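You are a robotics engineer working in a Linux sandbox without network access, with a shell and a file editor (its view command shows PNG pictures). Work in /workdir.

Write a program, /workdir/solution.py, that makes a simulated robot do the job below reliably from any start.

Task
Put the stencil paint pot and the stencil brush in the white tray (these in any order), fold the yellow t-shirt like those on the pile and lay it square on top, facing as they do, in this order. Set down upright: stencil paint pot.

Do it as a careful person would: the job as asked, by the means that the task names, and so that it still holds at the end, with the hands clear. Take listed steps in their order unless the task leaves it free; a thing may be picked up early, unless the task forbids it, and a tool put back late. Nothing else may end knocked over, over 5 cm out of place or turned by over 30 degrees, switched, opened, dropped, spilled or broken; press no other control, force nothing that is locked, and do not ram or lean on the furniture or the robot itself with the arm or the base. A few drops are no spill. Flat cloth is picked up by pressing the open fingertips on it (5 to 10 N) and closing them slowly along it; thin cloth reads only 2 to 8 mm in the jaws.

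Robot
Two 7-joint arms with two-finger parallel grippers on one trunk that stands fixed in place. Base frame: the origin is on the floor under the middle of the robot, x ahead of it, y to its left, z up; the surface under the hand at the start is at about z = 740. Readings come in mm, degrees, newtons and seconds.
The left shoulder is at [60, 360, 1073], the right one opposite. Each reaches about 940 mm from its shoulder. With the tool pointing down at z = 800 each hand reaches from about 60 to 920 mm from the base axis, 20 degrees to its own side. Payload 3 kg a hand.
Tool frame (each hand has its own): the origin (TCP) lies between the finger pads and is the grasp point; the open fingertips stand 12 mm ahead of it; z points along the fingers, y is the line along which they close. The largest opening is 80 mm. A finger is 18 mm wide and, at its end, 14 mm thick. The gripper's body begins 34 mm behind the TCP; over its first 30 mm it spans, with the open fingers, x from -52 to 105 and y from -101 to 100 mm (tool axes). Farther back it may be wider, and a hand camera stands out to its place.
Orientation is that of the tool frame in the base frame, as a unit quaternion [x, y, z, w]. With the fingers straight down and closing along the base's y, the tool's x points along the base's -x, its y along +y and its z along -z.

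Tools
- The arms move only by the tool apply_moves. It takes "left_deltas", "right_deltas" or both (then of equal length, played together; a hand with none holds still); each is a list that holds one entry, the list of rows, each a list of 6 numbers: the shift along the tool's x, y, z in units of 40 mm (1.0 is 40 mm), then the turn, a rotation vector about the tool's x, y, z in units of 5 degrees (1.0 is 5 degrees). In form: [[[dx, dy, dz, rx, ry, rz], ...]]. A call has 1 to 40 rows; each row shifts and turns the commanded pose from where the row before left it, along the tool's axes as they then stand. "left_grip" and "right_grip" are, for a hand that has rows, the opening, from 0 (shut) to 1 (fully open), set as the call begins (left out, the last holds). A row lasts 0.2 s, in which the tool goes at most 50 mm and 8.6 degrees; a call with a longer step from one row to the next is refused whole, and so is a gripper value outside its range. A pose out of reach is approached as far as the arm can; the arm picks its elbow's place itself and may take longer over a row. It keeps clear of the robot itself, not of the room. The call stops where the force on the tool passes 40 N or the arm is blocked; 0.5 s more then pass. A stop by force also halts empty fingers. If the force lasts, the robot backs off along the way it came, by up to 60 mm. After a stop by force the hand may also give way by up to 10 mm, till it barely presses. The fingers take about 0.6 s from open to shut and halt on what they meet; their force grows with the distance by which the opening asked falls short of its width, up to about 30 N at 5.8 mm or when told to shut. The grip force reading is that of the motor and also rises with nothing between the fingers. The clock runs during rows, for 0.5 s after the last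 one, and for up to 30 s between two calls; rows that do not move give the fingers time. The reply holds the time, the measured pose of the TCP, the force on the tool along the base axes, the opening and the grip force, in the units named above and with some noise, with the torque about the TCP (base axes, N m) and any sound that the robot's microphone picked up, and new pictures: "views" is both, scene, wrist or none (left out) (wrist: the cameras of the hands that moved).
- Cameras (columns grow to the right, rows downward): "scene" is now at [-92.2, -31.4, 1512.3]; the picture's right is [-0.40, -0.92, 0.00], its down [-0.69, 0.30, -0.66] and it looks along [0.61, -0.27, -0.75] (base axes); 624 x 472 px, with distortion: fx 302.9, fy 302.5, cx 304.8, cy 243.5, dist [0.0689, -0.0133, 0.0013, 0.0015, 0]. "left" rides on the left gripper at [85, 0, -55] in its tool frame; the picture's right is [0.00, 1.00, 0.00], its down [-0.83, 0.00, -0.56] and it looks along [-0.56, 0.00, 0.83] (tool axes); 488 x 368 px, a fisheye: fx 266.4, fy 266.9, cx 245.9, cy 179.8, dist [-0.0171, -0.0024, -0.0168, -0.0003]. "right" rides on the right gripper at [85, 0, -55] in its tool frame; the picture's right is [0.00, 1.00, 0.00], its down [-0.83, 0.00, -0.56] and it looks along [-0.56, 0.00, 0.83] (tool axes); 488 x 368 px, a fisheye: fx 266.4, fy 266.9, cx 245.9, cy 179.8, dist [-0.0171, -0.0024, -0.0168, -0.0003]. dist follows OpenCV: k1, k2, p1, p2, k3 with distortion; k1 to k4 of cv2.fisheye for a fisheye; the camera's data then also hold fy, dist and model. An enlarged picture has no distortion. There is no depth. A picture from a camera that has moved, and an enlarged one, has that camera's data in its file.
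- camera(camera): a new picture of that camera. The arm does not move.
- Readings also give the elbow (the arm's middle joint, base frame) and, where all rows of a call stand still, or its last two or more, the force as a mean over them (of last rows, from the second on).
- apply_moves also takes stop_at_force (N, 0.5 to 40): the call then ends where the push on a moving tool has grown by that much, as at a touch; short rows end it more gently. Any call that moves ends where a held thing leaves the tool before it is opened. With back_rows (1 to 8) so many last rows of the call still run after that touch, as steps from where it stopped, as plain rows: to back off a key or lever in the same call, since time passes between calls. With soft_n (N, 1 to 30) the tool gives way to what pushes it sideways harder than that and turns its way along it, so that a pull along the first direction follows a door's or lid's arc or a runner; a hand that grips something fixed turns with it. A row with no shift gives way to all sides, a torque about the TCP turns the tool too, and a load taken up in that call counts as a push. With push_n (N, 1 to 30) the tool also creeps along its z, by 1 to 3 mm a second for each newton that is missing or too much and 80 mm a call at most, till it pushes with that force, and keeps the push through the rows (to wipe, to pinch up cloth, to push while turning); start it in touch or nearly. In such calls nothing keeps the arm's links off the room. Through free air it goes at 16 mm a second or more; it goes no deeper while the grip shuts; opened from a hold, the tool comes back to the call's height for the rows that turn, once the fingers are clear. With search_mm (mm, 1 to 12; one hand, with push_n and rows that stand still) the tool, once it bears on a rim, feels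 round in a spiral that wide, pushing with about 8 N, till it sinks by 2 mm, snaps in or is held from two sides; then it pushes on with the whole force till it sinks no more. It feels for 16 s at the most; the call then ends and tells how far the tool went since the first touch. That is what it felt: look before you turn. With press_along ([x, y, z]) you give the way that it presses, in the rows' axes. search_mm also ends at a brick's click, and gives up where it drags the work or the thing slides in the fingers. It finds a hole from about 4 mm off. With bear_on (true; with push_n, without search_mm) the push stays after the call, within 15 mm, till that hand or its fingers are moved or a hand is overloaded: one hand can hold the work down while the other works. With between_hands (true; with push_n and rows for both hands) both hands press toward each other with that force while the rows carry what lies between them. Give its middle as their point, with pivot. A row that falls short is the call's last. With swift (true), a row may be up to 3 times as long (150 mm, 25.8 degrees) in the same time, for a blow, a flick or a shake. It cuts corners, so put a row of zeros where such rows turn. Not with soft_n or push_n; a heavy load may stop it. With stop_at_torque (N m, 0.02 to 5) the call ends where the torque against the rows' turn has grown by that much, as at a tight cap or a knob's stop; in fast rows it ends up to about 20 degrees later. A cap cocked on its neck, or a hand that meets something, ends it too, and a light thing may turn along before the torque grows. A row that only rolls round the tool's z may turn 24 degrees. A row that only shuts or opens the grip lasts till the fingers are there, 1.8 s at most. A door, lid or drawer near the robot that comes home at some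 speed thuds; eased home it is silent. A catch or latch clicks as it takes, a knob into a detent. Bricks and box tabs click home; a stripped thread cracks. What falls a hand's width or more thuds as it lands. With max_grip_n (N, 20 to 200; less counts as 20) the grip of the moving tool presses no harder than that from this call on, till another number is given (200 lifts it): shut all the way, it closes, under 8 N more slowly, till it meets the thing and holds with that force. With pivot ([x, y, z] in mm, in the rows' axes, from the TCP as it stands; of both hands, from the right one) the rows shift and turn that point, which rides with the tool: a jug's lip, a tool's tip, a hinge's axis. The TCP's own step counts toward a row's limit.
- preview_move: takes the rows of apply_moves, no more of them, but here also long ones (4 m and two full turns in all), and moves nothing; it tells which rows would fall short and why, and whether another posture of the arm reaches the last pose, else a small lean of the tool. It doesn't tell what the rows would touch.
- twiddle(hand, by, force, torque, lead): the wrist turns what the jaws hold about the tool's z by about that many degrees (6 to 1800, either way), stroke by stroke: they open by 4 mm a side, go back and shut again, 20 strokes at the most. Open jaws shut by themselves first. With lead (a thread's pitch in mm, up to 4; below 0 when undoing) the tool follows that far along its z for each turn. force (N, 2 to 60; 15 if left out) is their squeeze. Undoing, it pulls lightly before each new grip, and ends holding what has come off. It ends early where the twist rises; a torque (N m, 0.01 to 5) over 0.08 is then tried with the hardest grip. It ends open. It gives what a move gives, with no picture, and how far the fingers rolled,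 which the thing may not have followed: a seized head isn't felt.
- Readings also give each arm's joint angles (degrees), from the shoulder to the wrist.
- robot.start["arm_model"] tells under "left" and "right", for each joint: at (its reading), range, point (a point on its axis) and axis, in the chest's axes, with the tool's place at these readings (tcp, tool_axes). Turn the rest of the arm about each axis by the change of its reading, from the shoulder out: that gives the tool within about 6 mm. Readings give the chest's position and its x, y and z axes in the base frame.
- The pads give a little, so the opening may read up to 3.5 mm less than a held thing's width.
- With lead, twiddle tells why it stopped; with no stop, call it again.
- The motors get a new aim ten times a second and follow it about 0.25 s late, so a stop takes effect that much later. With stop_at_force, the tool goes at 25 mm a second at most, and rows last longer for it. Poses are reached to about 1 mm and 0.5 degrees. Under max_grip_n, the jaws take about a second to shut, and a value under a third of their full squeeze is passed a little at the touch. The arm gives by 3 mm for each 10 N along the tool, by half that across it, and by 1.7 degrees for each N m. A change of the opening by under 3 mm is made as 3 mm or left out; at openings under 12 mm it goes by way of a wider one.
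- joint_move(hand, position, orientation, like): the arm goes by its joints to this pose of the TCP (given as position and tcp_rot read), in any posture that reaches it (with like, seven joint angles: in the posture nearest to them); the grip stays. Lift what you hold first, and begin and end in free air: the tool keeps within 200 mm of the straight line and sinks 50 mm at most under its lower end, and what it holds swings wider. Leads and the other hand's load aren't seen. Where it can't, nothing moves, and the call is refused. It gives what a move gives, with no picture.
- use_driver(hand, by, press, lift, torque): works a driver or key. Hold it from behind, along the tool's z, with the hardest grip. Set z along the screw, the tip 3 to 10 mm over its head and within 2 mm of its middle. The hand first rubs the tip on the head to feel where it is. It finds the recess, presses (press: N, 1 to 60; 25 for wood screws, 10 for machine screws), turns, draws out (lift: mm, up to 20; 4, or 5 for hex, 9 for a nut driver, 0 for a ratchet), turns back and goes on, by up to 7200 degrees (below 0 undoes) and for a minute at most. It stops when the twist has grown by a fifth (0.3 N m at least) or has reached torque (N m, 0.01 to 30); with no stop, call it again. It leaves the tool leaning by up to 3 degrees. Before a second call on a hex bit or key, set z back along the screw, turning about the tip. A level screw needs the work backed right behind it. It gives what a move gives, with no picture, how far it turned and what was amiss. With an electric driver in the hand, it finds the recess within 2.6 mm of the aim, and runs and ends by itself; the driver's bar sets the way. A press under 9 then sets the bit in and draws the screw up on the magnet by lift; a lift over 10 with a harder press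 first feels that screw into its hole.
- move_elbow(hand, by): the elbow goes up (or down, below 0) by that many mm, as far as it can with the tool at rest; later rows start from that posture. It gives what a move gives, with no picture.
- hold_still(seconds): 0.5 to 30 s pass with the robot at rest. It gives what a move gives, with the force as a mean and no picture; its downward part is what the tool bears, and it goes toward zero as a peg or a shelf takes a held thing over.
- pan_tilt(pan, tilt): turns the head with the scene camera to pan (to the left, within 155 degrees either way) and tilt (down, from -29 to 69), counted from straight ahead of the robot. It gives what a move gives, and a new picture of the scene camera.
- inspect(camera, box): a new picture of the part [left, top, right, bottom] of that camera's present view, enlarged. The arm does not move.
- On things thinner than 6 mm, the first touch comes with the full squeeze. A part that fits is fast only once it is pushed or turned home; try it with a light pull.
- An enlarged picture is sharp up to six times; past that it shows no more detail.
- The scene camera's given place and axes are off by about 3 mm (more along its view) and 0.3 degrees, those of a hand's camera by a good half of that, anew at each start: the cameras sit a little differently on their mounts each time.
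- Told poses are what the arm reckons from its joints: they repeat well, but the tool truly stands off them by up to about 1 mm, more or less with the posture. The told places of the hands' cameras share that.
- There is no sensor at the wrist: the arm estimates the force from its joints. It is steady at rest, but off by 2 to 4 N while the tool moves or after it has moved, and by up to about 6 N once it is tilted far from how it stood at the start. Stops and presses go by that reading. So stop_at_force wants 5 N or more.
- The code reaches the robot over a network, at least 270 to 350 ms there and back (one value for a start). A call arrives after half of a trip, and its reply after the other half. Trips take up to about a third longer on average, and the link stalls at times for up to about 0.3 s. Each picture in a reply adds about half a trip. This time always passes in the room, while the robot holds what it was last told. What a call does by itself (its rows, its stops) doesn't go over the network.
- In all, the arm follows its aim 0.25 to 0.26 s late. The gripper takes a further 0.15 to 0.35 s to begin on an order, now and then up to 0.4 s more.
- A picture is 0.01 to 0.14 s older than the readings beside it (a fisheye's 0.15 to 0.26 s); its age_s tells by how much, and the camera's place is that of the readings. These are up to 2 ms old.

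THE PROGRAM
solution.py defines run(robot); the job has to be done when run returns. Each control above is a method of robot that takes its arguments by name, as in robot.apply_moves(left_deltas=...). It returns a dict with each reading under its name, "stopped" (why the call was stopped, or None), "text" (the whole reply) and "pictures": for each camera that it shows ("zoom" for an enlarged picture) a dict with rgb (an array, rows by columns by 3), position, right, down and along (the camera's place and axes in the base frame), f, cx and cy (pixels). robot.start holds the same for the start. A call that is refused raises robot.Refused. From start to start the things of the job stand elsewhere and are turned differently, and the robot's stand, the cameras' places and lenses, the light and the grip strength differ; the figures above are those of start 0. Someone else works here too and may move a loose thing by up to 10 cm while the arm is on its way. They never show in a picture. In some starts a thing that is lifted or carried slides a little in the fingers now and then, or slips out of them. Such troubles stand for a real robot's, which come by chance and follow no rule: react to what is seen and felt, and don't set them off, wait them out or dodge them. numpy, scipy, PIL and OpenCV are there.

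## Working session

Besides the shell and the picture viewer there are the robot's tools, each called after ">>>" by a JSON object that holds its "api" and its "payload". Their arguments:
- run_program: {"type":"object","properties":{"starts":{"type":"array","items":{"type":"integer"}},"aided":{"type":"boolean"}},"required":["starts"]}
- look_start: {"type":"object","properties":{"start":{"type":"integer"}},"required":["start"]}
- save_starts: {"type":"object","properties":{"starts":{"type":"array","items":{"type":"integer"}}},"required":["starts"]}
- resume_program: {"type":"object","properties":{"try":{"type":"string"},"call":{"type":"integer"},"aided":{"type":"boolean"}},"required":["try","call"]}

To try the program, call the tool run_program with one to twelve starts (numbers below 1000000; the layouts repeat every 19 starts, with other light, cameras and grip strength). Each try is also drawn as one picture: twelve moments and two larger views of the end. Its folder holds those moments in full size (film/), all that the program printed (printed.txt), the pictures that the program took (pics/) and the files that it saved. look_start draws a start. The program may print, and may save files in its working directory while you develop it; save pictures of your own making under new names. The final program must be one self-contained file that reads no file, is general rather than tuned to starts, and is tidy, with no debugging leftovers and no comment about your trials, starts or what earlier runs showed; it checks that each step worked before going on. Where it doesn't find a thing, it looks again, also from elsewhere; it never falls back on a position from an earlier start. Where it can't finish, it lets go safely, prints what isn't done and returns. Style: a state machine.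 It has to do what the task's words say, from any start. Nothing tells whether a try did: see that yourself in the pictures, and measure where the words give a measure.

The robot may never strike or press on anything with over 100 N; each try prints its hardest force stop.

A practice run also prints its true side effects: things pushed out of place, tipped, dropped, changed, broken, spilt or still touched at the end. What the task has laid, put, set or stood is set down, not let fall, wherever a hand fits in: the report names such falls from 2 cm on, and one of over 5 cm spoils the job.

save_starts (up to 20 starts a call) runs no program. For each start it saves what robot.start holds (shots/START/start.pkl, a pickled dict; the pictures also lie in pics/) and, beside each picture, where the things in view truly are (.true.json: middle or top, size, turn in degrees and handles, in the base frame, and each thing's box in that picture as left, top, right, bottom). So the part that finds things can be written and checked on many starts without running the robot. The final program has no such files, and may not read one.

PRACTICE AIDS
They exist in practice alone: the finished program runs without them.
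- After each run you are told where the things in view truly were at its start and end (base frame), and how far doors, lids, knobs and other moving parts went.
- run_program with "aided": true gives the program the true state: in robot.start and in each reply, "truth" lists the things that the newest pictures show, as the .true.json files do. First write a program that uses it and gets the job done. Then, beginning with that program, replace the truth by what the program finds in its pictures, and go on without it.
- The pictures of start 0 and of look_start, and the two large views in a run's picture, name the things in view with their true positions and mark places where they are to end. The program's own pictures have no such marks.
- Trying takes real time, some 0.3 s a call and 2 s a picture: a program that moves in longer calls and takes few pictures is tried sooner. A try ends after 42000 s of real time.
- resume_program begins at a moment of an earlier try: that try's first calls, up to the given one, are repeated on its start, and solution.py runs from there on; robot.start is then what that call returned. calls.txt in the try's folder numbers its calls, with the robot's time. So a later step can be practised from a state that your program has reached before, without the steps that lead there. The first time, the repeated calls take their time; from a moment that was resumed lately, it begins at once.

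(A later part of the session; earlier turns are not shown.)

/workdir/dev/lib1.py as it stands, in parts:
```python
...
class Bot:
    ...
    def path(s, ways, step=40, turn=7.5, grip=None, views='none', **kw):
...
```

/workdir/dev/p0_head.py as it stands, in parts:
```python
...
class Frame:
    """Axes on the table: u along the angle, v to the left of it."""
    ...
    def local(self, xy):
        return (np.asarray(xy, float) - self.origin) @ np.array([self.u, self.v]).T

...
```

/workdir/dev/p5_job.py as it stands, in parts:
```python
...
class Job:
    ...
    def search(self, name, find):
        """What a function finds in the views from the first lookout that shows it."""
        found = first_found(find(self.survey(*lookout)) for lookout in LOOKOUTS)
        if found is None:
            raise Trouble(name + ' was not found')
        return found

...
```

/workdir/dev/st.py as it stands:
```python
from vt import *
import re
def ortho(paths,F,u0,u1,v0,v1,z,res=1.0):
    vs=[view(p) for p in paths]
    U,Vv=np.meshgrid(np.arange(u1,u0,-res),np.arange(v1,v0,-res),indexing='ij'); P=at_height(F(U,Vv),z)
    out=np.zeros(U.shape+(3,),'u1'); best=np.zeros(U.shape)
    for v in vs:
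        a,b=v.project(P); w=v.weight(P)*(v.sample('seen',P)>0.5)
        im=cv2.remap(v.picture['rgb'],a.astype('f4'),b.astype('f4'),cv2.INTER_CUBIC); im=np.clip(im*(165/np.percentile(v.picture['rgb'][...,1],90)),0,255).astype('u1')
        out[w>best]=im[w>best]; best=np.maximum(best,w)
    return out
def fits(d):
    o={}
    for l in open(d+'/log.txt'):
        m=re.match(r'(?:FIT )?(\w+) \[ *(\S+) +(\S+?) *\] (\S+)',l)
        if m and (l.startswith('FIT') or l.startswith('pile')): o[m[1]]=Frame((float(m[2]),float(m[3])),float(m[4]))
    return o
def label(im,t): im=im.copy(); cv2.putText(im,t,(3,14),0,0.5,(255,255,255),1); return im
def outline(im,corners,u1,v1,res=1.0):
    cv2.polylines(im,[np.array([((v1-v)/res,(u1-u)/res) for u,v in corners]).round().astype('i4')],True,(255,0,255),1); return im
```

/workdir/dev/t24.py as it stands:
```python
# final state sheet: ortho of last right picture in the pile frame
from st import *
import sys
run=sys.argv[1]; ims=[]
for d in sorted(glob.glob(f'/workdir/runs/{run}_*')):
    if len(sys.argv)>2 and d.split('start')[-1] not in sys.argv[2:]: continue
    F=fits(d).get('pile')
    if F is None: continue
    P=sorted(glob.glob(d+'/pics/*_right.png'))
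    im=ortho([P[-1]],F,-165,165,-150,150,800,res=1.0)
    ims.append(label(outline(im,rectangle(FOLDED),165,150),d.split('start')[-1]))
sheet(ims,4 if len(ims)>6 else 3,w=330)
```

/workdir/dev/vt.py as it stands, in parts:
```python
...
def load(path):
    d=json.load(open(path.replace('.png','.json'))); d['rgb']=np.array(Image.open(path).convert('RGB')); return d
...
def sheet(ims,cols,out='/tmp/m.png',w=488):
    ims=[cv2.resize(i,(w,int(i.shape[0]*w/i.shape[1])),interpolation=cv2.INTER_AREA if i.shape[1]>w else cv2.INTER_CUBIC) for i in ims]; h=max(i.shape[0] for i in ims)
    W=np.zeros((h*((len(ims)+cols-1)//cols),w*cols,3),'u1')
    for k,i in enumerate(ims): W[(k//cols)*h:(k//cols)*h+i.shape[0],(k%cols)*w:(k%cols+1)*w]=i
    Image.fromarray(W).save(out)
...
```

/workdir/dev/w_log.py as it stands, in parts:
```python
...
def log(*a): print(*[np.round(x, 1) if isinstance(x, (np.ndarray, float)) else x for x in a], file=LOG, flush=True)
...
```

View /tmp/m.png

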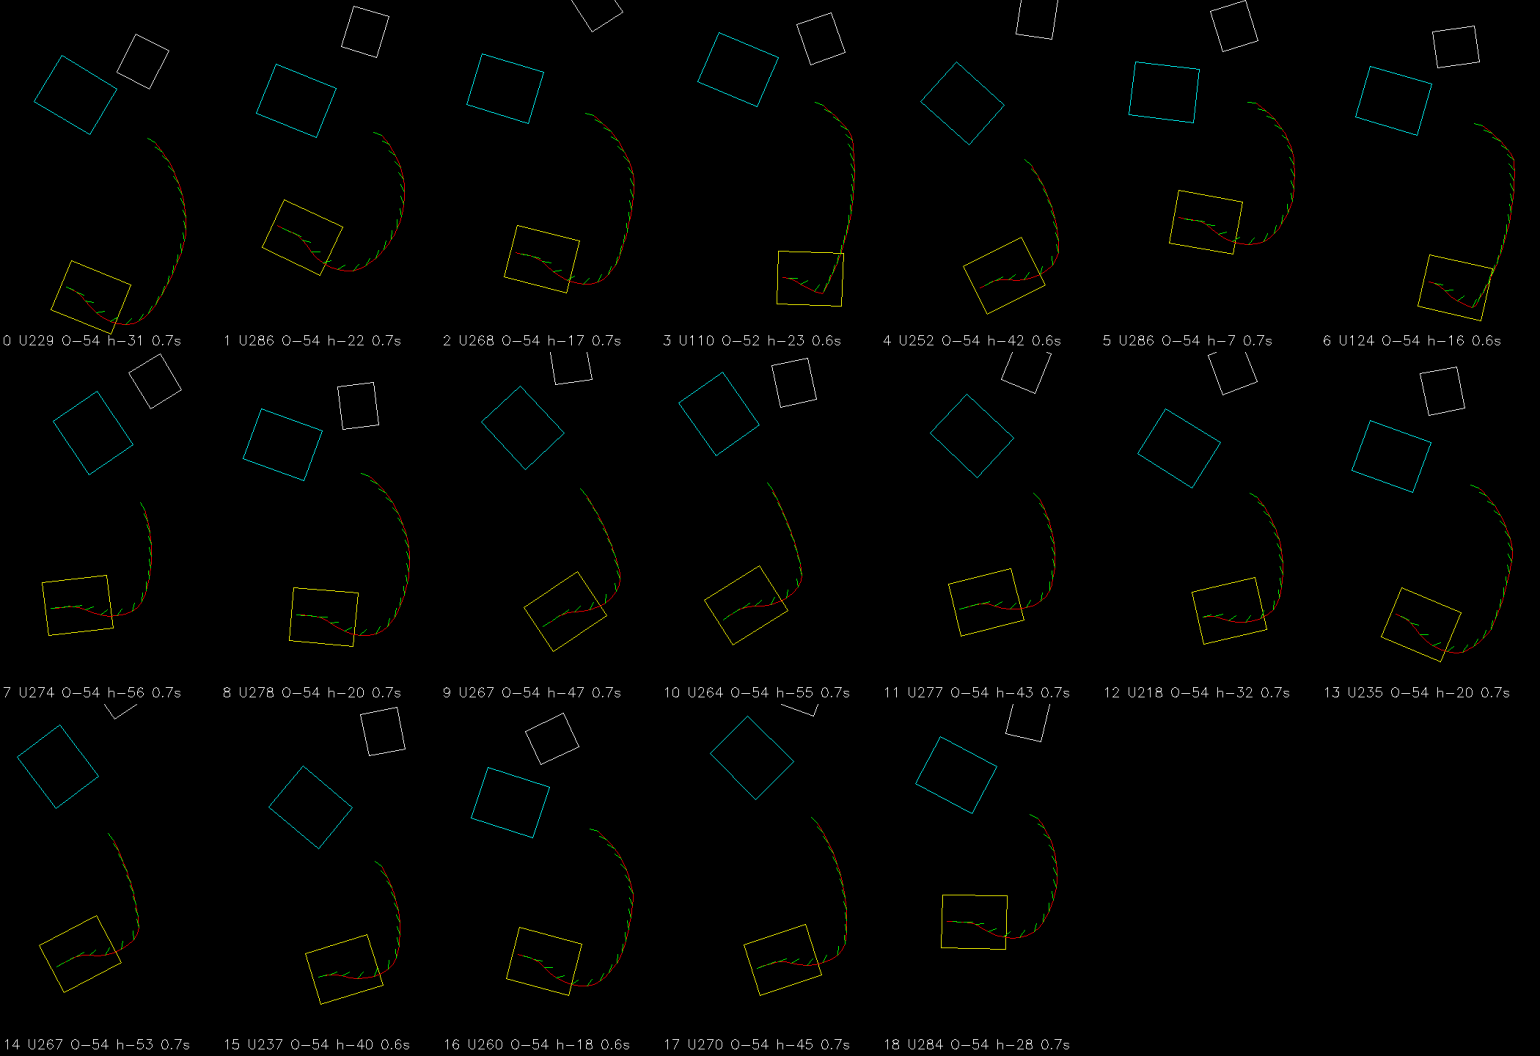

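>>> {"api": "run_program", "payload": {"starts": [157,158,159,160,161,162,163,164,165,166,167,168], "aided": true}}

```text
start 157: the program ran to its end; ended at 245 s after 98 calls; force stops 0; side effects: none; picture: runs/027_start157/film.png
truly, at the start (base frame, mm): stencil paint pot middle [559.0, 22.0, 766.0], turned 111.0 degrees; white tray inside top [725.0, 159.0, 744.0], turned -73.0 degrees; stencil brush middle [583.0, 368.0, 782.0], turned -22.0 degrees; yellow t-shirt middle [788.0, -217.0, 742.0], its own corners (two of the hem, then the upper outer ends) [[534.0, -88.0, 742.0], [585.0, -417.0, 742.0], [940.0, -448.0, 743.0], [862.0, 50.0, 743.0]], the middle of its top edge [989.0, -186.0, 742.0], 100% lying open; white tray middle [725.0, 159.0, 760.0], turned -73.0 degrees; folded yellow t-shirt middle [624.0, -537.0, 771.0], turned -100.0 degrees; folded yellow t-shirt middle [634.0, -539.0, 750.0], turned -103.0 degrees
truly, at the end (base frame, mm): stencil paint pot middle [737.0, 129.0, 770.0], turned 113.0 degrees; white tray inside top [725.0, 159.0, 744.0], turned -73.0 degrees; stencil brush middle [744.0, 206.0, 786.0], turned -24.0 degrees; yellow t-shirt middle [615.0, -538.0, 794.0], its own corners (two of the hem, then the upper outer ends) [[713.0, -538.0, 794.0], [708.0, -595.0, 789.0], [633.0, -512.0, 799.0], [642.0, -606.0, 798.0]], the middle of its top edge [725.0, -570.0, 783.0], 27% lying open; folded yellow t-shirt middle [624.0, -537.0, 771.0], turned -100.0 degrees; folded yellow t-shirt middle [634.0, -539.0, 750.0], turned -103.0 degrees; white tray middle [725.0, 159.0, 760.0], turned -73.0 degrees
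Done.

start 158: the program ran to its end; ended at 239 s after 97 calls; force stops 0; side effects: none; picture: runs/027_start158/film.png
truly, at the start (base frame, mm): stencil paint pot middle [473.0, 173.0, 766.0], turned -66.0 degrees; white tray inside top [731.0, 85.0, 744.0], turned -172.0 degrees; stencil brush middle [592.0, 1.0, 782.0], turned 94.0 degrees; yellow t-shirt middle [687.0, -309.0, 742.0], its own corners (two of the hem, then the upper outer ends) [[444.0, -161.0, 742.0], [469.0, -493.0, 742.0], [821.0, -552.0, 743.0], [783.0, -49.0, 743.0]], the middle of its top edge [890.0, -294.0, 742.0], 100% lying open; white tray middle [731.0, 85.0, 760.0], turned -172.0 degrees
truly, at the end (base frame, mm): stencil paint pot middle [725.0, 62.0, 770.0], turned -64.0 degrees; white tray inside top [731.0, 85.0, 744.0], turned -172.0 degrees; stencil brush middle [767.0, 120.0, 786.0], turned 91.0 degrees; yellow t-shirt middle [718.0, -761.0, 793.0], its own corners (two of the hem, then the upper outer ends) [[814.0, -725.0, 789.0], [816.0, -816.0, 790.0], [742.0, -705.0, 790.0], [748.0, -830.0, 796.0]], the middle of its top edge [830.0, -799.0, 786.0], 28% lying open; folded yellow t-shirt middle [729.0, -769.0, 771.0], turned -103.0 degrees; folded yellow t-shirt middle [739.0, -770.0, 750.0], turned -106.0 degrees; white tray middle [731.0, 85.0, 760.0], turned -172.0 degrees
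Done.

start 159: the program ran to its end; ended at 231 s after 94 calls; force stops 0; side effects: none; picture: runs/027_start159/film.png
truly, at the start (base frame, mm): stencil paint pot middle [657.0, 348.0, 766.0], turned 115.0 degrees; white tray inside top [799.0, 147.0, 744.0], turned 121.0 degrees; stencil brush middle [608.0, 134.0, 782.0], turned 122.0 degrees; yellow t-shirt middle [626.0, -244.0, 742.0], its own corners (two of the hem, then the upper outer ends) [[379.0, -102.0, 742.0], [413.0, -434.0, 742.0], [766.0, -483.0, 743.0], [714.0, 19.0, 743.0]], the middle of its top edge [828.0, -223.0, 742.0], 100% lying open; white tray middle [799.0, 147.0, 760.0], turned 121.0 degrees
truly, at the end (base frame, mm): stencil paint pot middle [787.0, 120.0, 770.0], turned 115.0 degrees; white tray inside top [799.0, 147.0, 744.0], turned 121.0 degrees; stencil brush middle [805.0, 200.0, 786.0], turned 128.0 degrees; yellow t-shirt middle [531.0, -649.0, 797.0], its own corners (two of the hem, then the upper outer ends) [[618.0, -600.0, 791.0], [631.0, -680.0, 787.0], [542.0, -617.0, 804.0], [582.0, -698.0, 799.0]], the middle of its top edge [636.0, -630.0, 774.0], 26% lying open; folded yellow t-shirt middle [517.0, -647.0, 771.0], turned -83.0 degrees; folded yellow t-shirt middle [536.0, -638.0, 750.0], turned -86.0 degrees; white tray middle [799.0, 147.0, 760.0], turned 121.0 degrees
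Done.

start 160: the program ran to its end; ended at 261 s after 102 calls; force stops 0; side effects: none; picture: runs/027_start160/film.png
truly, at the start (base frame, mm): stencil paint pot middle [432.0, -70.0, 766.0], turned -68.0 degrees; white tray inside top [739.0, 61.0, 744.0], turned -83.0 degrees; stencil brush middle [530.0, 246.0, 782.0], turned 38.0 degrees; yellow t-shirt middle [743.0, -323.0, 742.0], its own corners (two of the hem, then the upper outer ends) [[504.0, -168.0, 742.0], [520.0, -501.0, 742.0], [870.0, -570.0, 743.0], [846.0, -66.0, 743.0]], the middle of its top edge [946.0, -314.0, 742.0], 100% lying open; white tray middle [739.0, 61.0, 760.0], turned -83.0 degrees
truly, at the end (base frame, mm): stencil paint pot middle [749.0, 26.0, 770.0], turned -64.0 degrees; white tray inside top [739.0, 61.0, 744.0], turned -83.0 degrees; stencil brush middle [762.0, 103.0, 786.0], turned 43.0 degrees; yellow t-shirt middle [605.0, -695.0, 794.0], its own corners (two of the hem, then the upper outer ends) [[706.0, -678.0, 791.0], [700.0, -747.0, 788.0], [629.0, -631.0, 791.0], [634.0, -761.0, 796.0]], the middle of its top edge [714.0, -728.0, 783.0], 26% lying open; folded yellow t-shirt middle [616.0, -688.0, 771.0], turned -95.0 degrees; folded yellow t-shirt middle [626.0, -690.0, 750.0], turned -98.0 degrees
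Stopping: the t-shirt does not lie square on the pile
Not done: lay the t-shirt square on the pile

start 161: the program ran to its end; ended at 256 s after 100 calls; force stops 0; side effects: none; picture: runs/027_start161/film.png
truly, at the start (base frame, mm): stencil paint pot middle [481.0, 235.0, 766.0], turned -61.0 degrees; white tray inside top [711.0, 219.0, 744.0], turned -81.0 degrees; stencil brush middle [418.0, 282.0, 782.0], turned -26.0 degrees; yellow t-shirt middle [649.0, -182.0, 742.0], its own corners (two of the hem, then the upper outer ends) [[415.0, -19.0, 742.0], [420.0, -351.0, 742.0], [767.0, -432.0, 743.0], [759.0, 72.0, 743.0]], the middle of its top edge [852.0, -179.0, 742.0], 100% lying open; white tray middle [711.0, 219.0, 760.0], turned -81.0 degrees
truly, at the end (base frame, mm): stencil paint pot middle [717.0, 188.0, 770.0], turned 64.0 degrees; white tray inside top [711.0, 219.0, 744.0], turned -81.0 degrees; stencil brush middle [734.0, 261.0, 786.0], turned -27.0 degrees; yellow t-shirt middle [682.0, -687.0, 794.0], its own corners (two of the hem, then the upper outer ends) [[754.0, -614.0, 793.0], [797.0, -675.0, 790.0], [657.0, -628.0, 791.0], [746.0, -721.0, 796.0]], the middle of its top edge [780.0, -645.0, 784.0], 26% lying open; folded yellow t-shirt middle [693.0, -669.0, 771.0], turned -56.0 degrees; folded yellow t-shirt middle [697.0, -664.0, 750.0], turned -58.0 degrees; white tray middle [711.0, 219.0, 760.0], turned -81.0 degrees
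Stopping: the t-shirt does not lie square on the pile
Not done: lay the t-shirt square on the pile

start 162: the program ran to its end; ended at 237 s after 92 calls; force stops 0; side effects: none; picture: runs/027_start162/film.png
truly, at the start (base frame, mm): stencil paint pot middle [502.0, 141.0, 766.0], turned -115.0 degrees; white tray inside top [725.0, 142.0, 744.0], turned -78.0 degrees; stencil brush middle [563.0, 131.0, 782.0], turned 163.0 degrees; yellow t-shirt middle [666.0, -267.0, 742.0], its own corners (two of the hem, then the upper outer ends) [[406.0, -150.0, 742.0], [473.0, -476.0, 742.0], [829.0, -491.0, 743.0], [726.0, 3.0, 743.0]], the middle of its top edge [865.0, -226.0, 742.0], 100% lying open; white tray middle [725.0, 142.0, 760.0], turned -78.0 degrees
truly, at the end (base frame, mm): stencil paint pot middle [710.0, 104.0, 770.0], turned -123.0 degrees; white tray inside top [725.0, 142.0, 744.0], turned -78.0 degrees; stencil brush middle [744.0, 188.0, 786.0], turned 168.0 degrees; yellow t-shirt middle [559.0, -652.0, 793.0], its own corners (two of the hem, then the upper outer ends) [[629.0, -579.0, 788.0], [666.0, -641.0, 789.0], [565.0, -632.0, 796.0], [626.0, -679.0, 798.0]], the middle of its top edge [656.0, -595.0, 780.0], 28% lying open; folded yellow t-shirt middle [554.0, -647.0, 771.0], turned -58.0 degrees; folded yellow t-shirt middle [559.0, -642.0, 750.0], turned -60.0 degrees; white tray middle [725.0, 142.0, 760.0], turned -78.0 degrees
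Done.

start 163: the program ran to its end; ended at 243 s after 99 calls; force stops 0; side effects: none; picture: runs/027_start163/film.png
truly, at the start (base frame, mm): stencil paint pot middle [639.0, 10.0, 766.0], turned 168.0 degrees; white tray inside top [767.0, 199.0, 744.0], turned -112.0 degrees; stencil brush middle [508.0, 240.0, 782.0], turned 101.0 degrees; yellow t-shirt middle [696.0, -222.0, 742.0], its own corners (two of the hem, then the upper outer ends) [[440.0, -97.0, 742.0], [496.0, -425.0, 742.0], [852.0, -451.0, 743.0], [767.0, 46.0, 743.0]], the middle of its top edge [896.0, -188.0, 742.0], 100% lying open; white tray middle [767.0, 199.0, 760.0], turned -112.0 degrees
truly, at the end (base frame, mm): stencil paint pot middle [759.0, 167.0, 770.0], turned 171.0 degrees; white tray inside top [767.0, 199.0, 744.0], turned -112.0 degrees; stencil brush middle [757.0, 247.0, 786.0], turned 104.0 degrees; yellow t-shirt middle [615.0, -646.0, 793.0], its own corners (two of the hem, then the upper outer ends) [[704.0, -596.0, 789.0], [728.0, -674.0, 787.0], [620.0, -585.0, 790.0], [667.0, -698.0, 799.0]], the middle of its top edge [728.0, -636.0, 783.0], 27% lying open; folded yellow t-shirt middle [625.0, -636.0, 771.0], turned -76.0 degrees; folded yellow t-shirt middle [635.0, -624.0, 750.0], turned -79.0 degrees; white tray middle [767.0, 199.0, 760.0], turned -112.0 degrees
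Stopping: the t-shirt does not lie square on the pile
Not done: lay the t-shirt square on the pile

start 164: the program ran to its end; ended at 231 s after 97 calls; force stops 0; side effects: none; picture: runs/027_start164/film.png
truly, at the start (base frame, mm): stencil paint pot middle [455.0, 146.0, 766.0], turned 61.0 degrees; white tray inside top [719.0, 194.0, 744.0], turned -69.0 degrees; stencil brush middle [702.0, 20.0, 782.0], turned -135.0 degrees; yellow t-shirt middle [748.0, -288.0, 742.0], its own corners (two of the hem, then the upper outer ends) [[504.0, -142.0, 742.0], [532.0, -474.0, 742.0], [884.0, -530.0, 743.0], [841.0, -27.0, 743.0]], the middle of its top edge [950.0, -271.0, 742.0], 100% lying open; white tray middle [719.0, 194.0, 760.0], turned -69.0 degrees
truly, at the end (base frame, mm): stencil paint pot middle [732.0, 160.0, 770.0], turned 61.0 degrees; white tray inside top [719.0, 194.0, 744.0], turned -69.0 degrees; stencil brush middle [731.0, 243.0, 786.0], turned -136.0 degrees; yellow t-shirt middle [700.0, -679.0, 794.0], its own corners (two of the hem, then the upper outer ends) [[793.0, -641.0, 788.0], [800.0, -706.0, 793.0], [717.0, -643.0, 790.0], [749.0, -729.0, 799.0]], the middle of its top edge [816.0, -652.0, 783.0], 28% lying open; folded yellow t-shirt middle [708.0, -666.0, 771.0], turned -77.0 degrees; folded yellow t-shirt middle [718.0, -654.0, 750.0], turned -79.0 degrees; white tray middle [719.0, 194.0, 760.0], turned -69.0 degrees
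Done.

start 165: the program ran to its end; ended at 256 s after 102 calls; force stops 0; side effects: none; picture: runs/027_start165/film.png
truly, at the start (base frame, mm): stencil paint pot middle [520.0, 82.0, 766.0], turned -129.0 degrees; white tray inside top [683.0, 113.0, 744.0], turned -79.0 degrees; stencil brush middle [620.0, 295.0, 782.0], turned -145.0 degrees; yellow t-shirt middle [681.0, -292.0, 742.0], its own corners (two of the hem, then the upper outer ends) [[444.0, -133.0, 742.0], [455.0, -466.0, 742.0], [804.0, -540.0, 743.0], [787.0, -36.0, 743.0]], the middle of its top edge [884.0, -285.0, 742.0], 100% lying open; white tray middle [683.0, 113.0, 760.0], turned -79.0 degrees
truly, at the end (base frame, mm): stencil paint pot middle [689.0, 80.0, 770.0], turned -135.0 degrees; white tray inside top [683.0, 113.0, 744.0], turned -79.0 degrees; stencil brush middle [702.0, 159.0, 786.0], turned -145.0 degrees; yellow t-shirt middle [589.0, -726.0, 795.0], its own corners (two of the hem, then the upper outer ends) [[692.0, -745.0, 792.0], [653.0, -802.0, 790.0], [629.0, -693.0, 802.0], [595.0, -799.0, 796.0]], the middle of its top edge [678.0, -802.0, 783.0], 27% lying open; folded yellow t-shirt middle [607.0, -716.0, 771.0], turned -114.0 degrees; folded yellow t-shirt middle [616.0, -711.0, 750.0], turned -116.0 degrees; white tray middle [683.0, 113.0, 760.0], turned -79.0 degrees
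Stopping: the t-shirt does not lie square on the pile
Not done: lay the t-shirt square on the pile

start 166: the program ran to its end; ended at 262 s after 99 calls; force stops 0; side effects: none; picture: runs/027_start166/film.png
truly, at the start (base frame, mm): stencil paint pot middle [637.0, -24.0, 766.0], turned 64.0 degrees; white tray inside top [681.0, 294.0, 744.0], turned -145.0 degrees; stencil brush middle [486.0, -2.0, 782.0], turned 99.0 degrees; yellow t-shirt middle [672.0, -275.0, 742.0], its own corners (two of the hem, then the upper outer ends) [[417.0, -148.0, 742.0], [470.0, -476.0, 742.0], [826.0, -506.0, 743.0], [745.0, -8.0, 743.0]], the middle of its top edge [872.0, -243.0, 742.0], 100% lying open; white tray middle [681.0, 294.0, 760.0], turned -145.0 degrees
truly, at the end (base frame, mm): stencil paint pot middle [685.0, 268.0, 770.0], turned 77.0 degrees; white tray inside top [681.0, 294.0, 744.0], turned -145.0 degrees; stencil brush middle [695.0, 342.0, 786.0], turned 103.0 degrees; yellow t-shirt middle [534.0, -649.0, 794.0], its own corners (two of the hem, then the upper outer ends) [[611.0, -589.0, 792.0], [648.0, -641.0, 786.0], [523.0, -584.0, 791.0], [597.0, -688.0, 798.0]], the middle of its top edge [646.0, -619.0, 783.0], 26% lying open; folded yellow t-shirt middle [534.0, -636.0, 771.0], turned -62.0 degrees; folded yellow t-shirt middle [540.0, -631.0, 750.0], turned -65.0 degrees; white tray middle [681.0, 294.0, 760.0], turned -145.0 degrees
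Stopping: the t-shirt does not lie square on the pile
Not done: lay the t-shirt square on the pile

start 167: the program ran to its end; ended at 232 s after 97 calls; force stops 0; side effects: none; picture: runs/027_start167/film.png
truly, at the start (base frame, mm): stencil paint pot middle [534.0, 64.0, 766.0], turned -176.0 degrees; white tray inside top [826.0, 153.0, 744.0], turned -79.0 degrees; stencil brush middle [494.0, 182.0, 782.0], turned -126.0 degrees; yellow t-shirt middle [729.0, -266.0, 742.0], its own corners (two of the hem, then the upper outer ends) [[520.0, -72.0, 742.0], [479.0, -402.0, 742.0], [812.0, -530.0, 743.0], [874.0, -29.0, 743.0]], the middle of its top edge [931.0, -290.0, 742.0], 100% lying open
truly, at the end (base frame, mm): stencil paint pot middle [809.0, 137.0, 770.0], turned 169.0 degrees; white tray inside top [826.0, 153.0, 744.0], turned -79.0 degrees; stencil brush middle [826.0, 193.0, 786.0], turned -120.0 degrees; yellow t-shirt middle [690.0, -715.0, 794.0], its own corners (two of the hem, then the upper outer ends) [[785.0, -688.0, 789.0], [794.0, -743.0, 787.0], [698.0, -668.0, 793.0], [743.0, -765.0, 800.0]], the middle of its top edge [803.0, -710.0, 783.0], 26% lying open; folded yellow t-shirt middle [689.0, -690.0, 771.0], turned -73.0 degrees; folded yellow t-shirt middle [698.0, -679.0, 750.0], turned -76.0 degrees
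Stopping: the t-shirt does not lie square on the pile
Not done: lay the t-shirt square on the pile

start 168: the program ran to its end; ended at 256 s after 101 calls; force stops 0; side effects: none; picture: runs/027_start168/film.png
truly, at the start (base frame, mm): stencil paint pot middle [534.0, -41.0, 766.0], turned -77.0 degrees; white tray inside top [646.0, 127.0, 744.0], turned -155.0 degrees; stencil brush middle [706.0, -57.0, 782.0], turned -21.0 degrees; yellow t-shirt middle [753.0, -383.0, 742.0], its own corners (two of the hem, then the upper outer ends) [[507.0, -239.0, 742.0], [538.0, -567.0, 741.0], [891.0, -624.0, 743.0], [844.0, -122.0, 743.0]], the middle of its top edge [955.0, -365.0, 742.0], 100% lying open; white tray middle [646.0, 127.0, 760.0], turned -155.0 degrees; folded yellow t-shirt middle [618.0, -662.0, 772.0], turned -105.0 degrees; folded yellow t-shirt middle [627.0, -661.0, 751.0], turned -107.0 degrees
truly, at the end (base frame, mm): stencil paint pot middle [645.0, 100.0, 770.0], turned -74.0 degrees; white tray inside top [646.0, 127.0, 744.0], turned -155.0 degrees; stencil brush middle [669.0, 173.0, 786.0], turned -24.0 degrees; yellow t-shirt middle [616.0, -661.0, 786.0], its own corners (two of the hem, then the upper outer ends) [[707.0, -660.0, 743.0], [690.0, -732.0, 745.0], [651.0, -616.0, 792.0], [634.0, -728.0, 788.0]], the middle of its top edge [708.0, -703.0, 742.0], 25% lying open; folded yellow t-shirt middle [524.0, -639.0, 771.0], turned -100.0 degrees; folded yellow t-shirt middle [556.0, -646.0, 750.0], turned -106.0 degrees; white tray middle [646.0, 127.0, 760.0], turned -155.0 degrees
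Stopping: the t-shirt does not lie square on the pile
Not done: lay the t-shirt square on the pile
```

```bash
cd /workdir/dev; for d in ../runs/027_*; do echo "== ${d: -3} $(grep VARIANT $d/log.txt) $(grep -c NOTE $d/log.txt) notes $(grep -E 'RAISED' $d/log.txt | cut -c1-70 | tr '\n' ' ')"; grep '^NECK' $d/log.txt | python3 -c "
import sys,re
for l in sys.stdin:
    n=[float(x) for x in re.findall(r'-?\d+\.?\d*',l.split('hand')[1])]
    print('(%.0f,%.0f,%.0f|%.0f,%.0f)'%(n[0],n[1],n[3],n[6],n[7]),end=' ')
print()"; done; rm -f /tmp/m.png; python3 t24.py 027
```

```text
== 157 VARIANT 0 135.0 True 0 notes 
(65,465,8|-106,449) (228,366,-25|83,472) (216,-36,-104|288,114) (106,-54,-138|260,25) (27,-21,-166|211,-27) (-36,-1,-178|143,-27) (-97,0,-180|105,-16) (-33,-28,-51|105,-16) 
== 158 VARIANT 1 105.0 True 0 notes 
(-58,589,-9|-181,620) (85,488,-33|-26,626) (112,58,-94|208,199) (94,-14,-99|216,111) (40,-36,-125|196,52) (-34,-16,-162|139,12) (-96,0,-180|106,-7) (-37,-19,-63|105,-8) 
== 159 VARIANT 2 135.0 False 0 notes 
(278,295,-64|185,474) (283,114,-84|254,318) (216,-35,-107|261,141) (106,-54,-140|261,52) (26,-21,-167|219,-2) (-36,-0,-178|150,-6) (-96,1,-180|109,0) (-42,-5,-84|109,1) 
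== 160 VARIANT 3 105.0 True 0 notes RAISED Trouble('the t-shirt does not lie square on the pile') 
(144,423,-29|-4,534) (242,270,-56|184,453) (196,-8,-106|289,125) (100,-36,-139|261,22) (25,-15,-166|206,-25) (-35,1,-178|136,-30) (-96,-0,-180|102,-32) 
== 161 VARIANT 4 135.0 True 0 notes RAISED Trouble('the t-shirt does not lie square on the pile') 
(293,291,-82|280,450) (276,115,-93|307,276) (216,-35,-108|308,70) (106,-55,-140|254,-22) (26,-20,-167|185,-43) (-35,0,-179|133,-36) (-96,0,-180|85,-28) 
== 162 VARIANT 5 105.0 False 1 notes 
(275,319,-93|289,512) (245,144,-99|281,343) (194,-7,-108|249,156) (100,-36,-140|252,62) (26,-14,-167|218,2) (-36,-1,-178|139,-11) (-96,0,-180|112,-10) (-40,12,-107|112,-10) 
== 163 VARIANT 6 135.0 True 0 notes RAISED Trouble('the t-shirt does not lie square on the pile') 
(276,303,-58|187,459) (285,117,-81|294,291) (215,-35,-107|302,95) (107,-55,-140|256,8) (26,-21,-166|200,-33) (-36,0,-178|134,-32) (-96,0,-180|99,-26) 
== 164 VARIANT 7 105.0 True 0 notes 
(193,312,-47|76,420) (234,144,-75|201,304) (191,10,-101|251,158) (107,-35,-130|262,45) (29,-26,-158|208,1) (-36,-1,-177|143,-13) (-96,-1,-180|106,-10) (-43,-5,-84|107,-9) 
== 165 VARIANT 8 135.0 False 0 notes RAISED Trouble('the t-shirt does not lie square on the pile') 
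(6,520,2|-164,542) (166,418,-26|54,567) (208,-2,-92|299,140) (125,-55,-119|271,41) (38,-47,-148|218,-30) (-36,-9,-173|141,-50) (-96,-0,-180|101,-52) 
== 166 VARIANT 9 105.0 True 0 notes RAISED Trouble('the t-shirt does not lie square on the pile') 
(266,324,-87|283,506) (246,145,-96|300,326) (194,-6,-108|271,137) (100,-36,-140|263,22) (26,-16,-167|212,-31) (-36,0,-178|136,-29) (-96,-0,-180|104,-41) 
== 167 VARIANT 10 135.0 True 0 notes RAISED Trouble('the t-shirt does not lie square on the pile') 
(230,300,-58|142,466) (244,116,-82|260,281) (205,-1,-98|287,142) (125,-56,-122|277,32) (38,-48,-149|218,-36) (-36,-8,-174|137,-52) (-95,0,-180|100,-51) 
== 168 VARIANT 11 105.0 False 0 notes RAISED Trouble('the t-shirt does not lie square on the pile') 
(81,453,-11|-71,498) (215,329,-40|104,479) (194,-6,-106|279,141) (100,-36,-139|260,41) (25,-16,-166|213,-13) (-36,-0,-178|154,-20) (-96,-0,-180|93,-19) 
```

View /tmp/m.png

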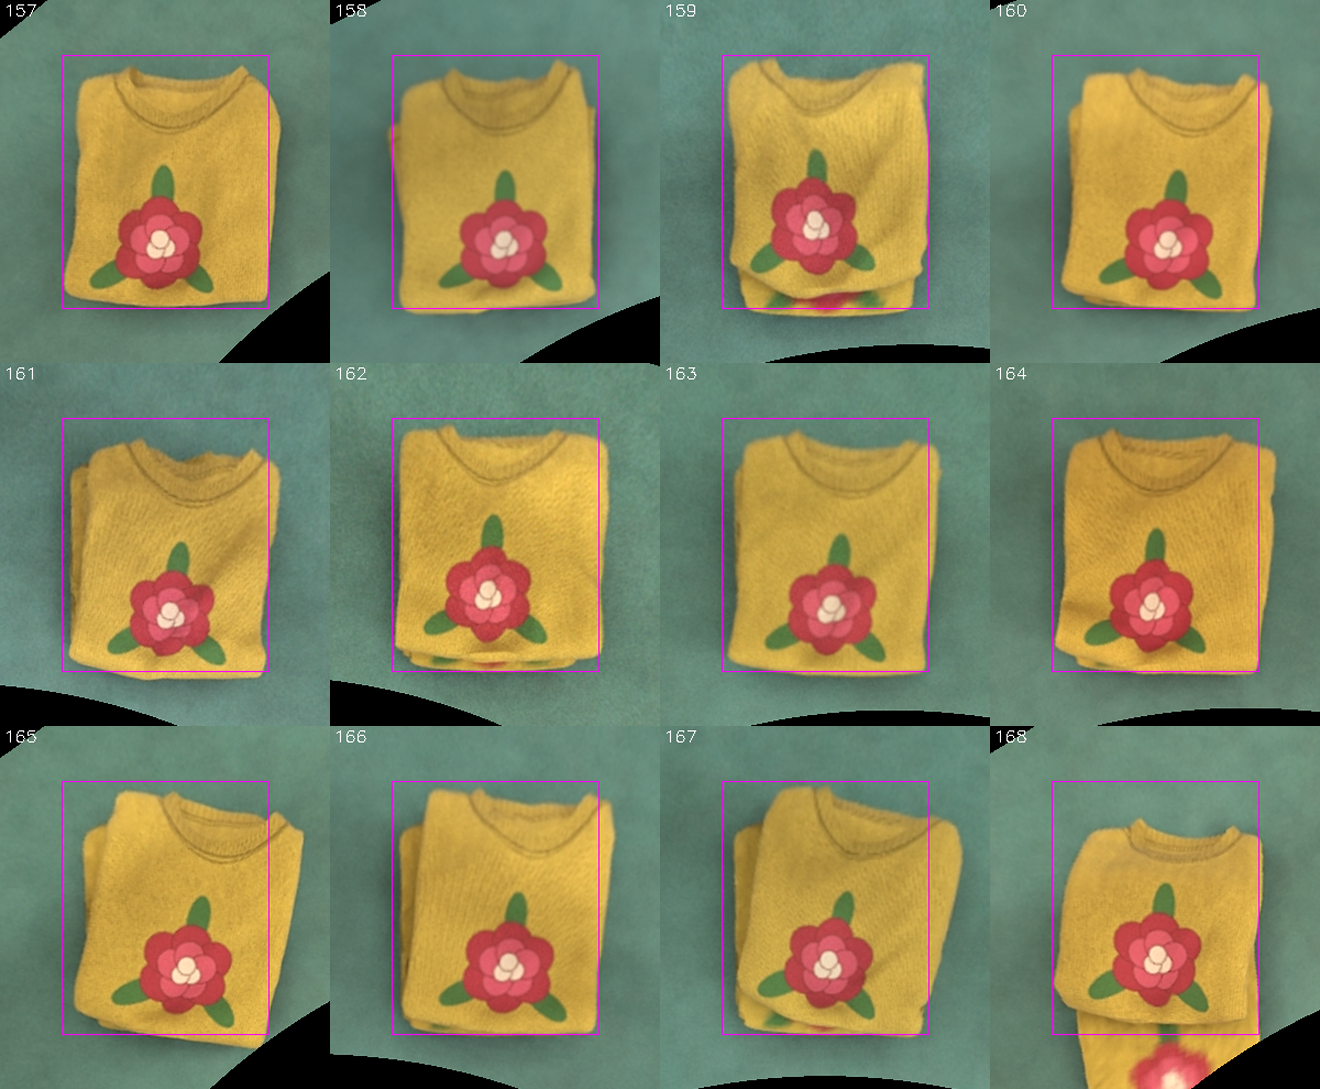

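```bash
cd /workdir/dev; cat > t35.py <<'E'
from st import *
import ast,sys
for d in sorted(glob.glob(f'/workdir/runs/{sys.argv[1]}_*')):
    Ls=open(d+'/log.txt').read().split('\n'); P=fits(d)['pile']
    i=[k for k,l in enumerate(Ls) if l.startswith('STATE turn_over')][0]
    t=ast.literal_eval([l for l in Ls[:i] if l.startswith('TRUTH {')][-1][6:])
    f=[l for l in Ls[:i] if l.startswith('   fit') and '[]' not in l][-1]; n=[float(x) for x in re.findall(r'-?\d+\.?\d*',f)]; S=Frame(n[:2],n[2])
    A=[Ls[k-1] for k,l in enumerate(Ls) if l.startswith('FIT A')][0]; B=[Ls[k-1] for k,l in enumerate(Ls) if l.startswith('FIT B')][-1]
    g=[l for l in Ls[i:] if re.match(r'\s+\d+ apply',l)]; pin=[l for l in g if float(re.search(r'gap (\S+)',l)[1])<10][0]; pp=[float(x) for x in pin.split('| r ')[1].split()[:4]]
    N=[[float(x) for x in re.findall(r'-?\d+\.?\d*',l.split('hand')[1])] for l in Ls if l.startswith('NECK')]
    r=N[0]; H=Frame(r[:2],r[3]); e=ast.literal_eval([l for l in Ls if l.startswith('TRUTH {')][-1][6:]) if 0 else None
    print(d[-3:],'A',A.split('[')[2].split(']')[0],'B',B.split('[')[2].split(']')[0],'size',n[3:5],'| before neck',S.local(t['neck'][:2]).round(),'centre',S.local(t['centre'][:2]).round(),'pinch v %.0f'%S.local(pp[:2])[1],re.search(r'gap (\S+)',pin)[1],'| roll neck',H.local(r[6:8]).round(),'centre',H.local(r[4:6]).round(),'| end neck',N[-1][6:8],'centre',N[-1][4:6])
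E
python3 t35.py 027; python3 - <<'E'
import sys; sys.path.insert(0,'/workdir/dev')
from st import *
ims=[]
for k in (168,159,166):
    P=sorted(glob.glob(f'/workdir/runs/027_start{k}/pics/*_right.png'))[-8:-1]
    ims+=[label(load(p)['rgb'],str(k)) for p in P[:2]+P[3:]]
sheet(ims,6,w=266)
E
```

```text
157 A 95.9 78.9 B 187.4 182.3 440.1 size [213.6, 186.7] | before neck [100.   9.] centre [-9.  4.] pinch v 1 3.8 | roll neck [-172.    7.] centre [-67.   3.] | end neck [104.9, -16.4] centre [-9.2, -6.7]
158 A 89.4 96.9 B 183.6 170.  440.6 size [217.6, 184.0] | before neck [96. 18.] centre [-9.  2.] pinch v -0 4.2 | roll neck [-126.   12.] centre [-46.  -1.] | end neck [105.2, -8.4] centre [-12.6, 2.5]
159 A 94.5 79.9 B 185.8 180.7 440.2 size [221.2, 184.7] | before neck [100.   2.] centre [-8. -0.] pinch v 0 3.8 | roll neck [-202.   -7.] centre [-80.  -3.] | end neck [109.2, 1.0] centre [2.6, -4.9]
160 A 89.1 96.8 B 182.1 172.2 440.7 size [217.7, 184.7] | before neck [97.  9.] centre [-9. -1.] pinch v 0 4.6 | roll neck [-184.   26.] centre [-69.   3.] | end neck [101.5, -32.0] centre [-10.4, -11.0]
161 A 84.1 93.9 B 183.3 174.2 439.  size [217.0, 189.0] | before neck [96. 10.] centre [-11.  -2.] pinch v 0 4.9 | roll neck [-159.   10.] centre [-62.  -3.] | end neck [85.2, -27.9] centre [-18.0, -6.9]
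162 A 93.3 84.2 B 187.7 189.2 442.  size [222.6, 192.1] | before neck [101.   3.] centre [-10.   2.] pinch v -0 3.1 | roll neck [-194.    4.] centre [-82.   0.] | end neck [111.5, -10.1] centre [-1.0, -6.1]
163 A 85.2 96.5 B 186.5 172.  443.5 size [219.6, 188.8] | before neck [98. 11.] centre [-10.  -1.] pinch v 1 4.4 | roll neck [-179.    9.] centre [-65.  -1.] | end neck [99.1, -25.7] centre [-11.9, -7.6]
164 A 96.2 78.2 B 186.1 185.5 445.7 size [219.6, 192.4] | before neck [98.  3.] centre [-12.   1.] pinch v 1 4.3 | roll neck [-159.  -13.] centre [-44.  -3.] | end neck [106.7, -9.4] centre [-12.4, -8.8]
165 A 92.  98.8 B 180.  178.4 447.1 size [219.7, 184.4] | before neck [101.  13.] centre [-9.  2.] pinch v -0 4.1 | roll neck [-169.   27.] centre [-62.   5.] | end neck [101.2, -51.9] centre [-11.2, -19.5]
166 A 88.4 98.7 B 176.3 175.3 440.5 size [223.4, 184.4] | before neck [101.  14.] centre [-8.  2.] pinch v 0 5.0 | roll neck [-181.   27.] centre [-70.   2.] | end neck [103.6, -40.7] centre [-9.2, -13.9]
167 A 93.7 87.3 B 184.5 185.9 439.  size [216.6, 188.6] | before neck [98.  9.] centre [-9.  1.] pinch v 1 4.0 | roll neck [-187.   13.] centre [-74.   2.] | end neck [100.5, -50.7] centre [-9.0, -22.1]
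168 A 92.8 98.3 B 186.5 180.4 440.5 size [218.4, 189.1] | before neck [99.  9.] centre [-7. -2.] pinch v -1 3.6 | roll neck [-158.   16.] centre [-68.   1.] | end neck [93.3, -19.3] centre [-6.2, -4.0]
```

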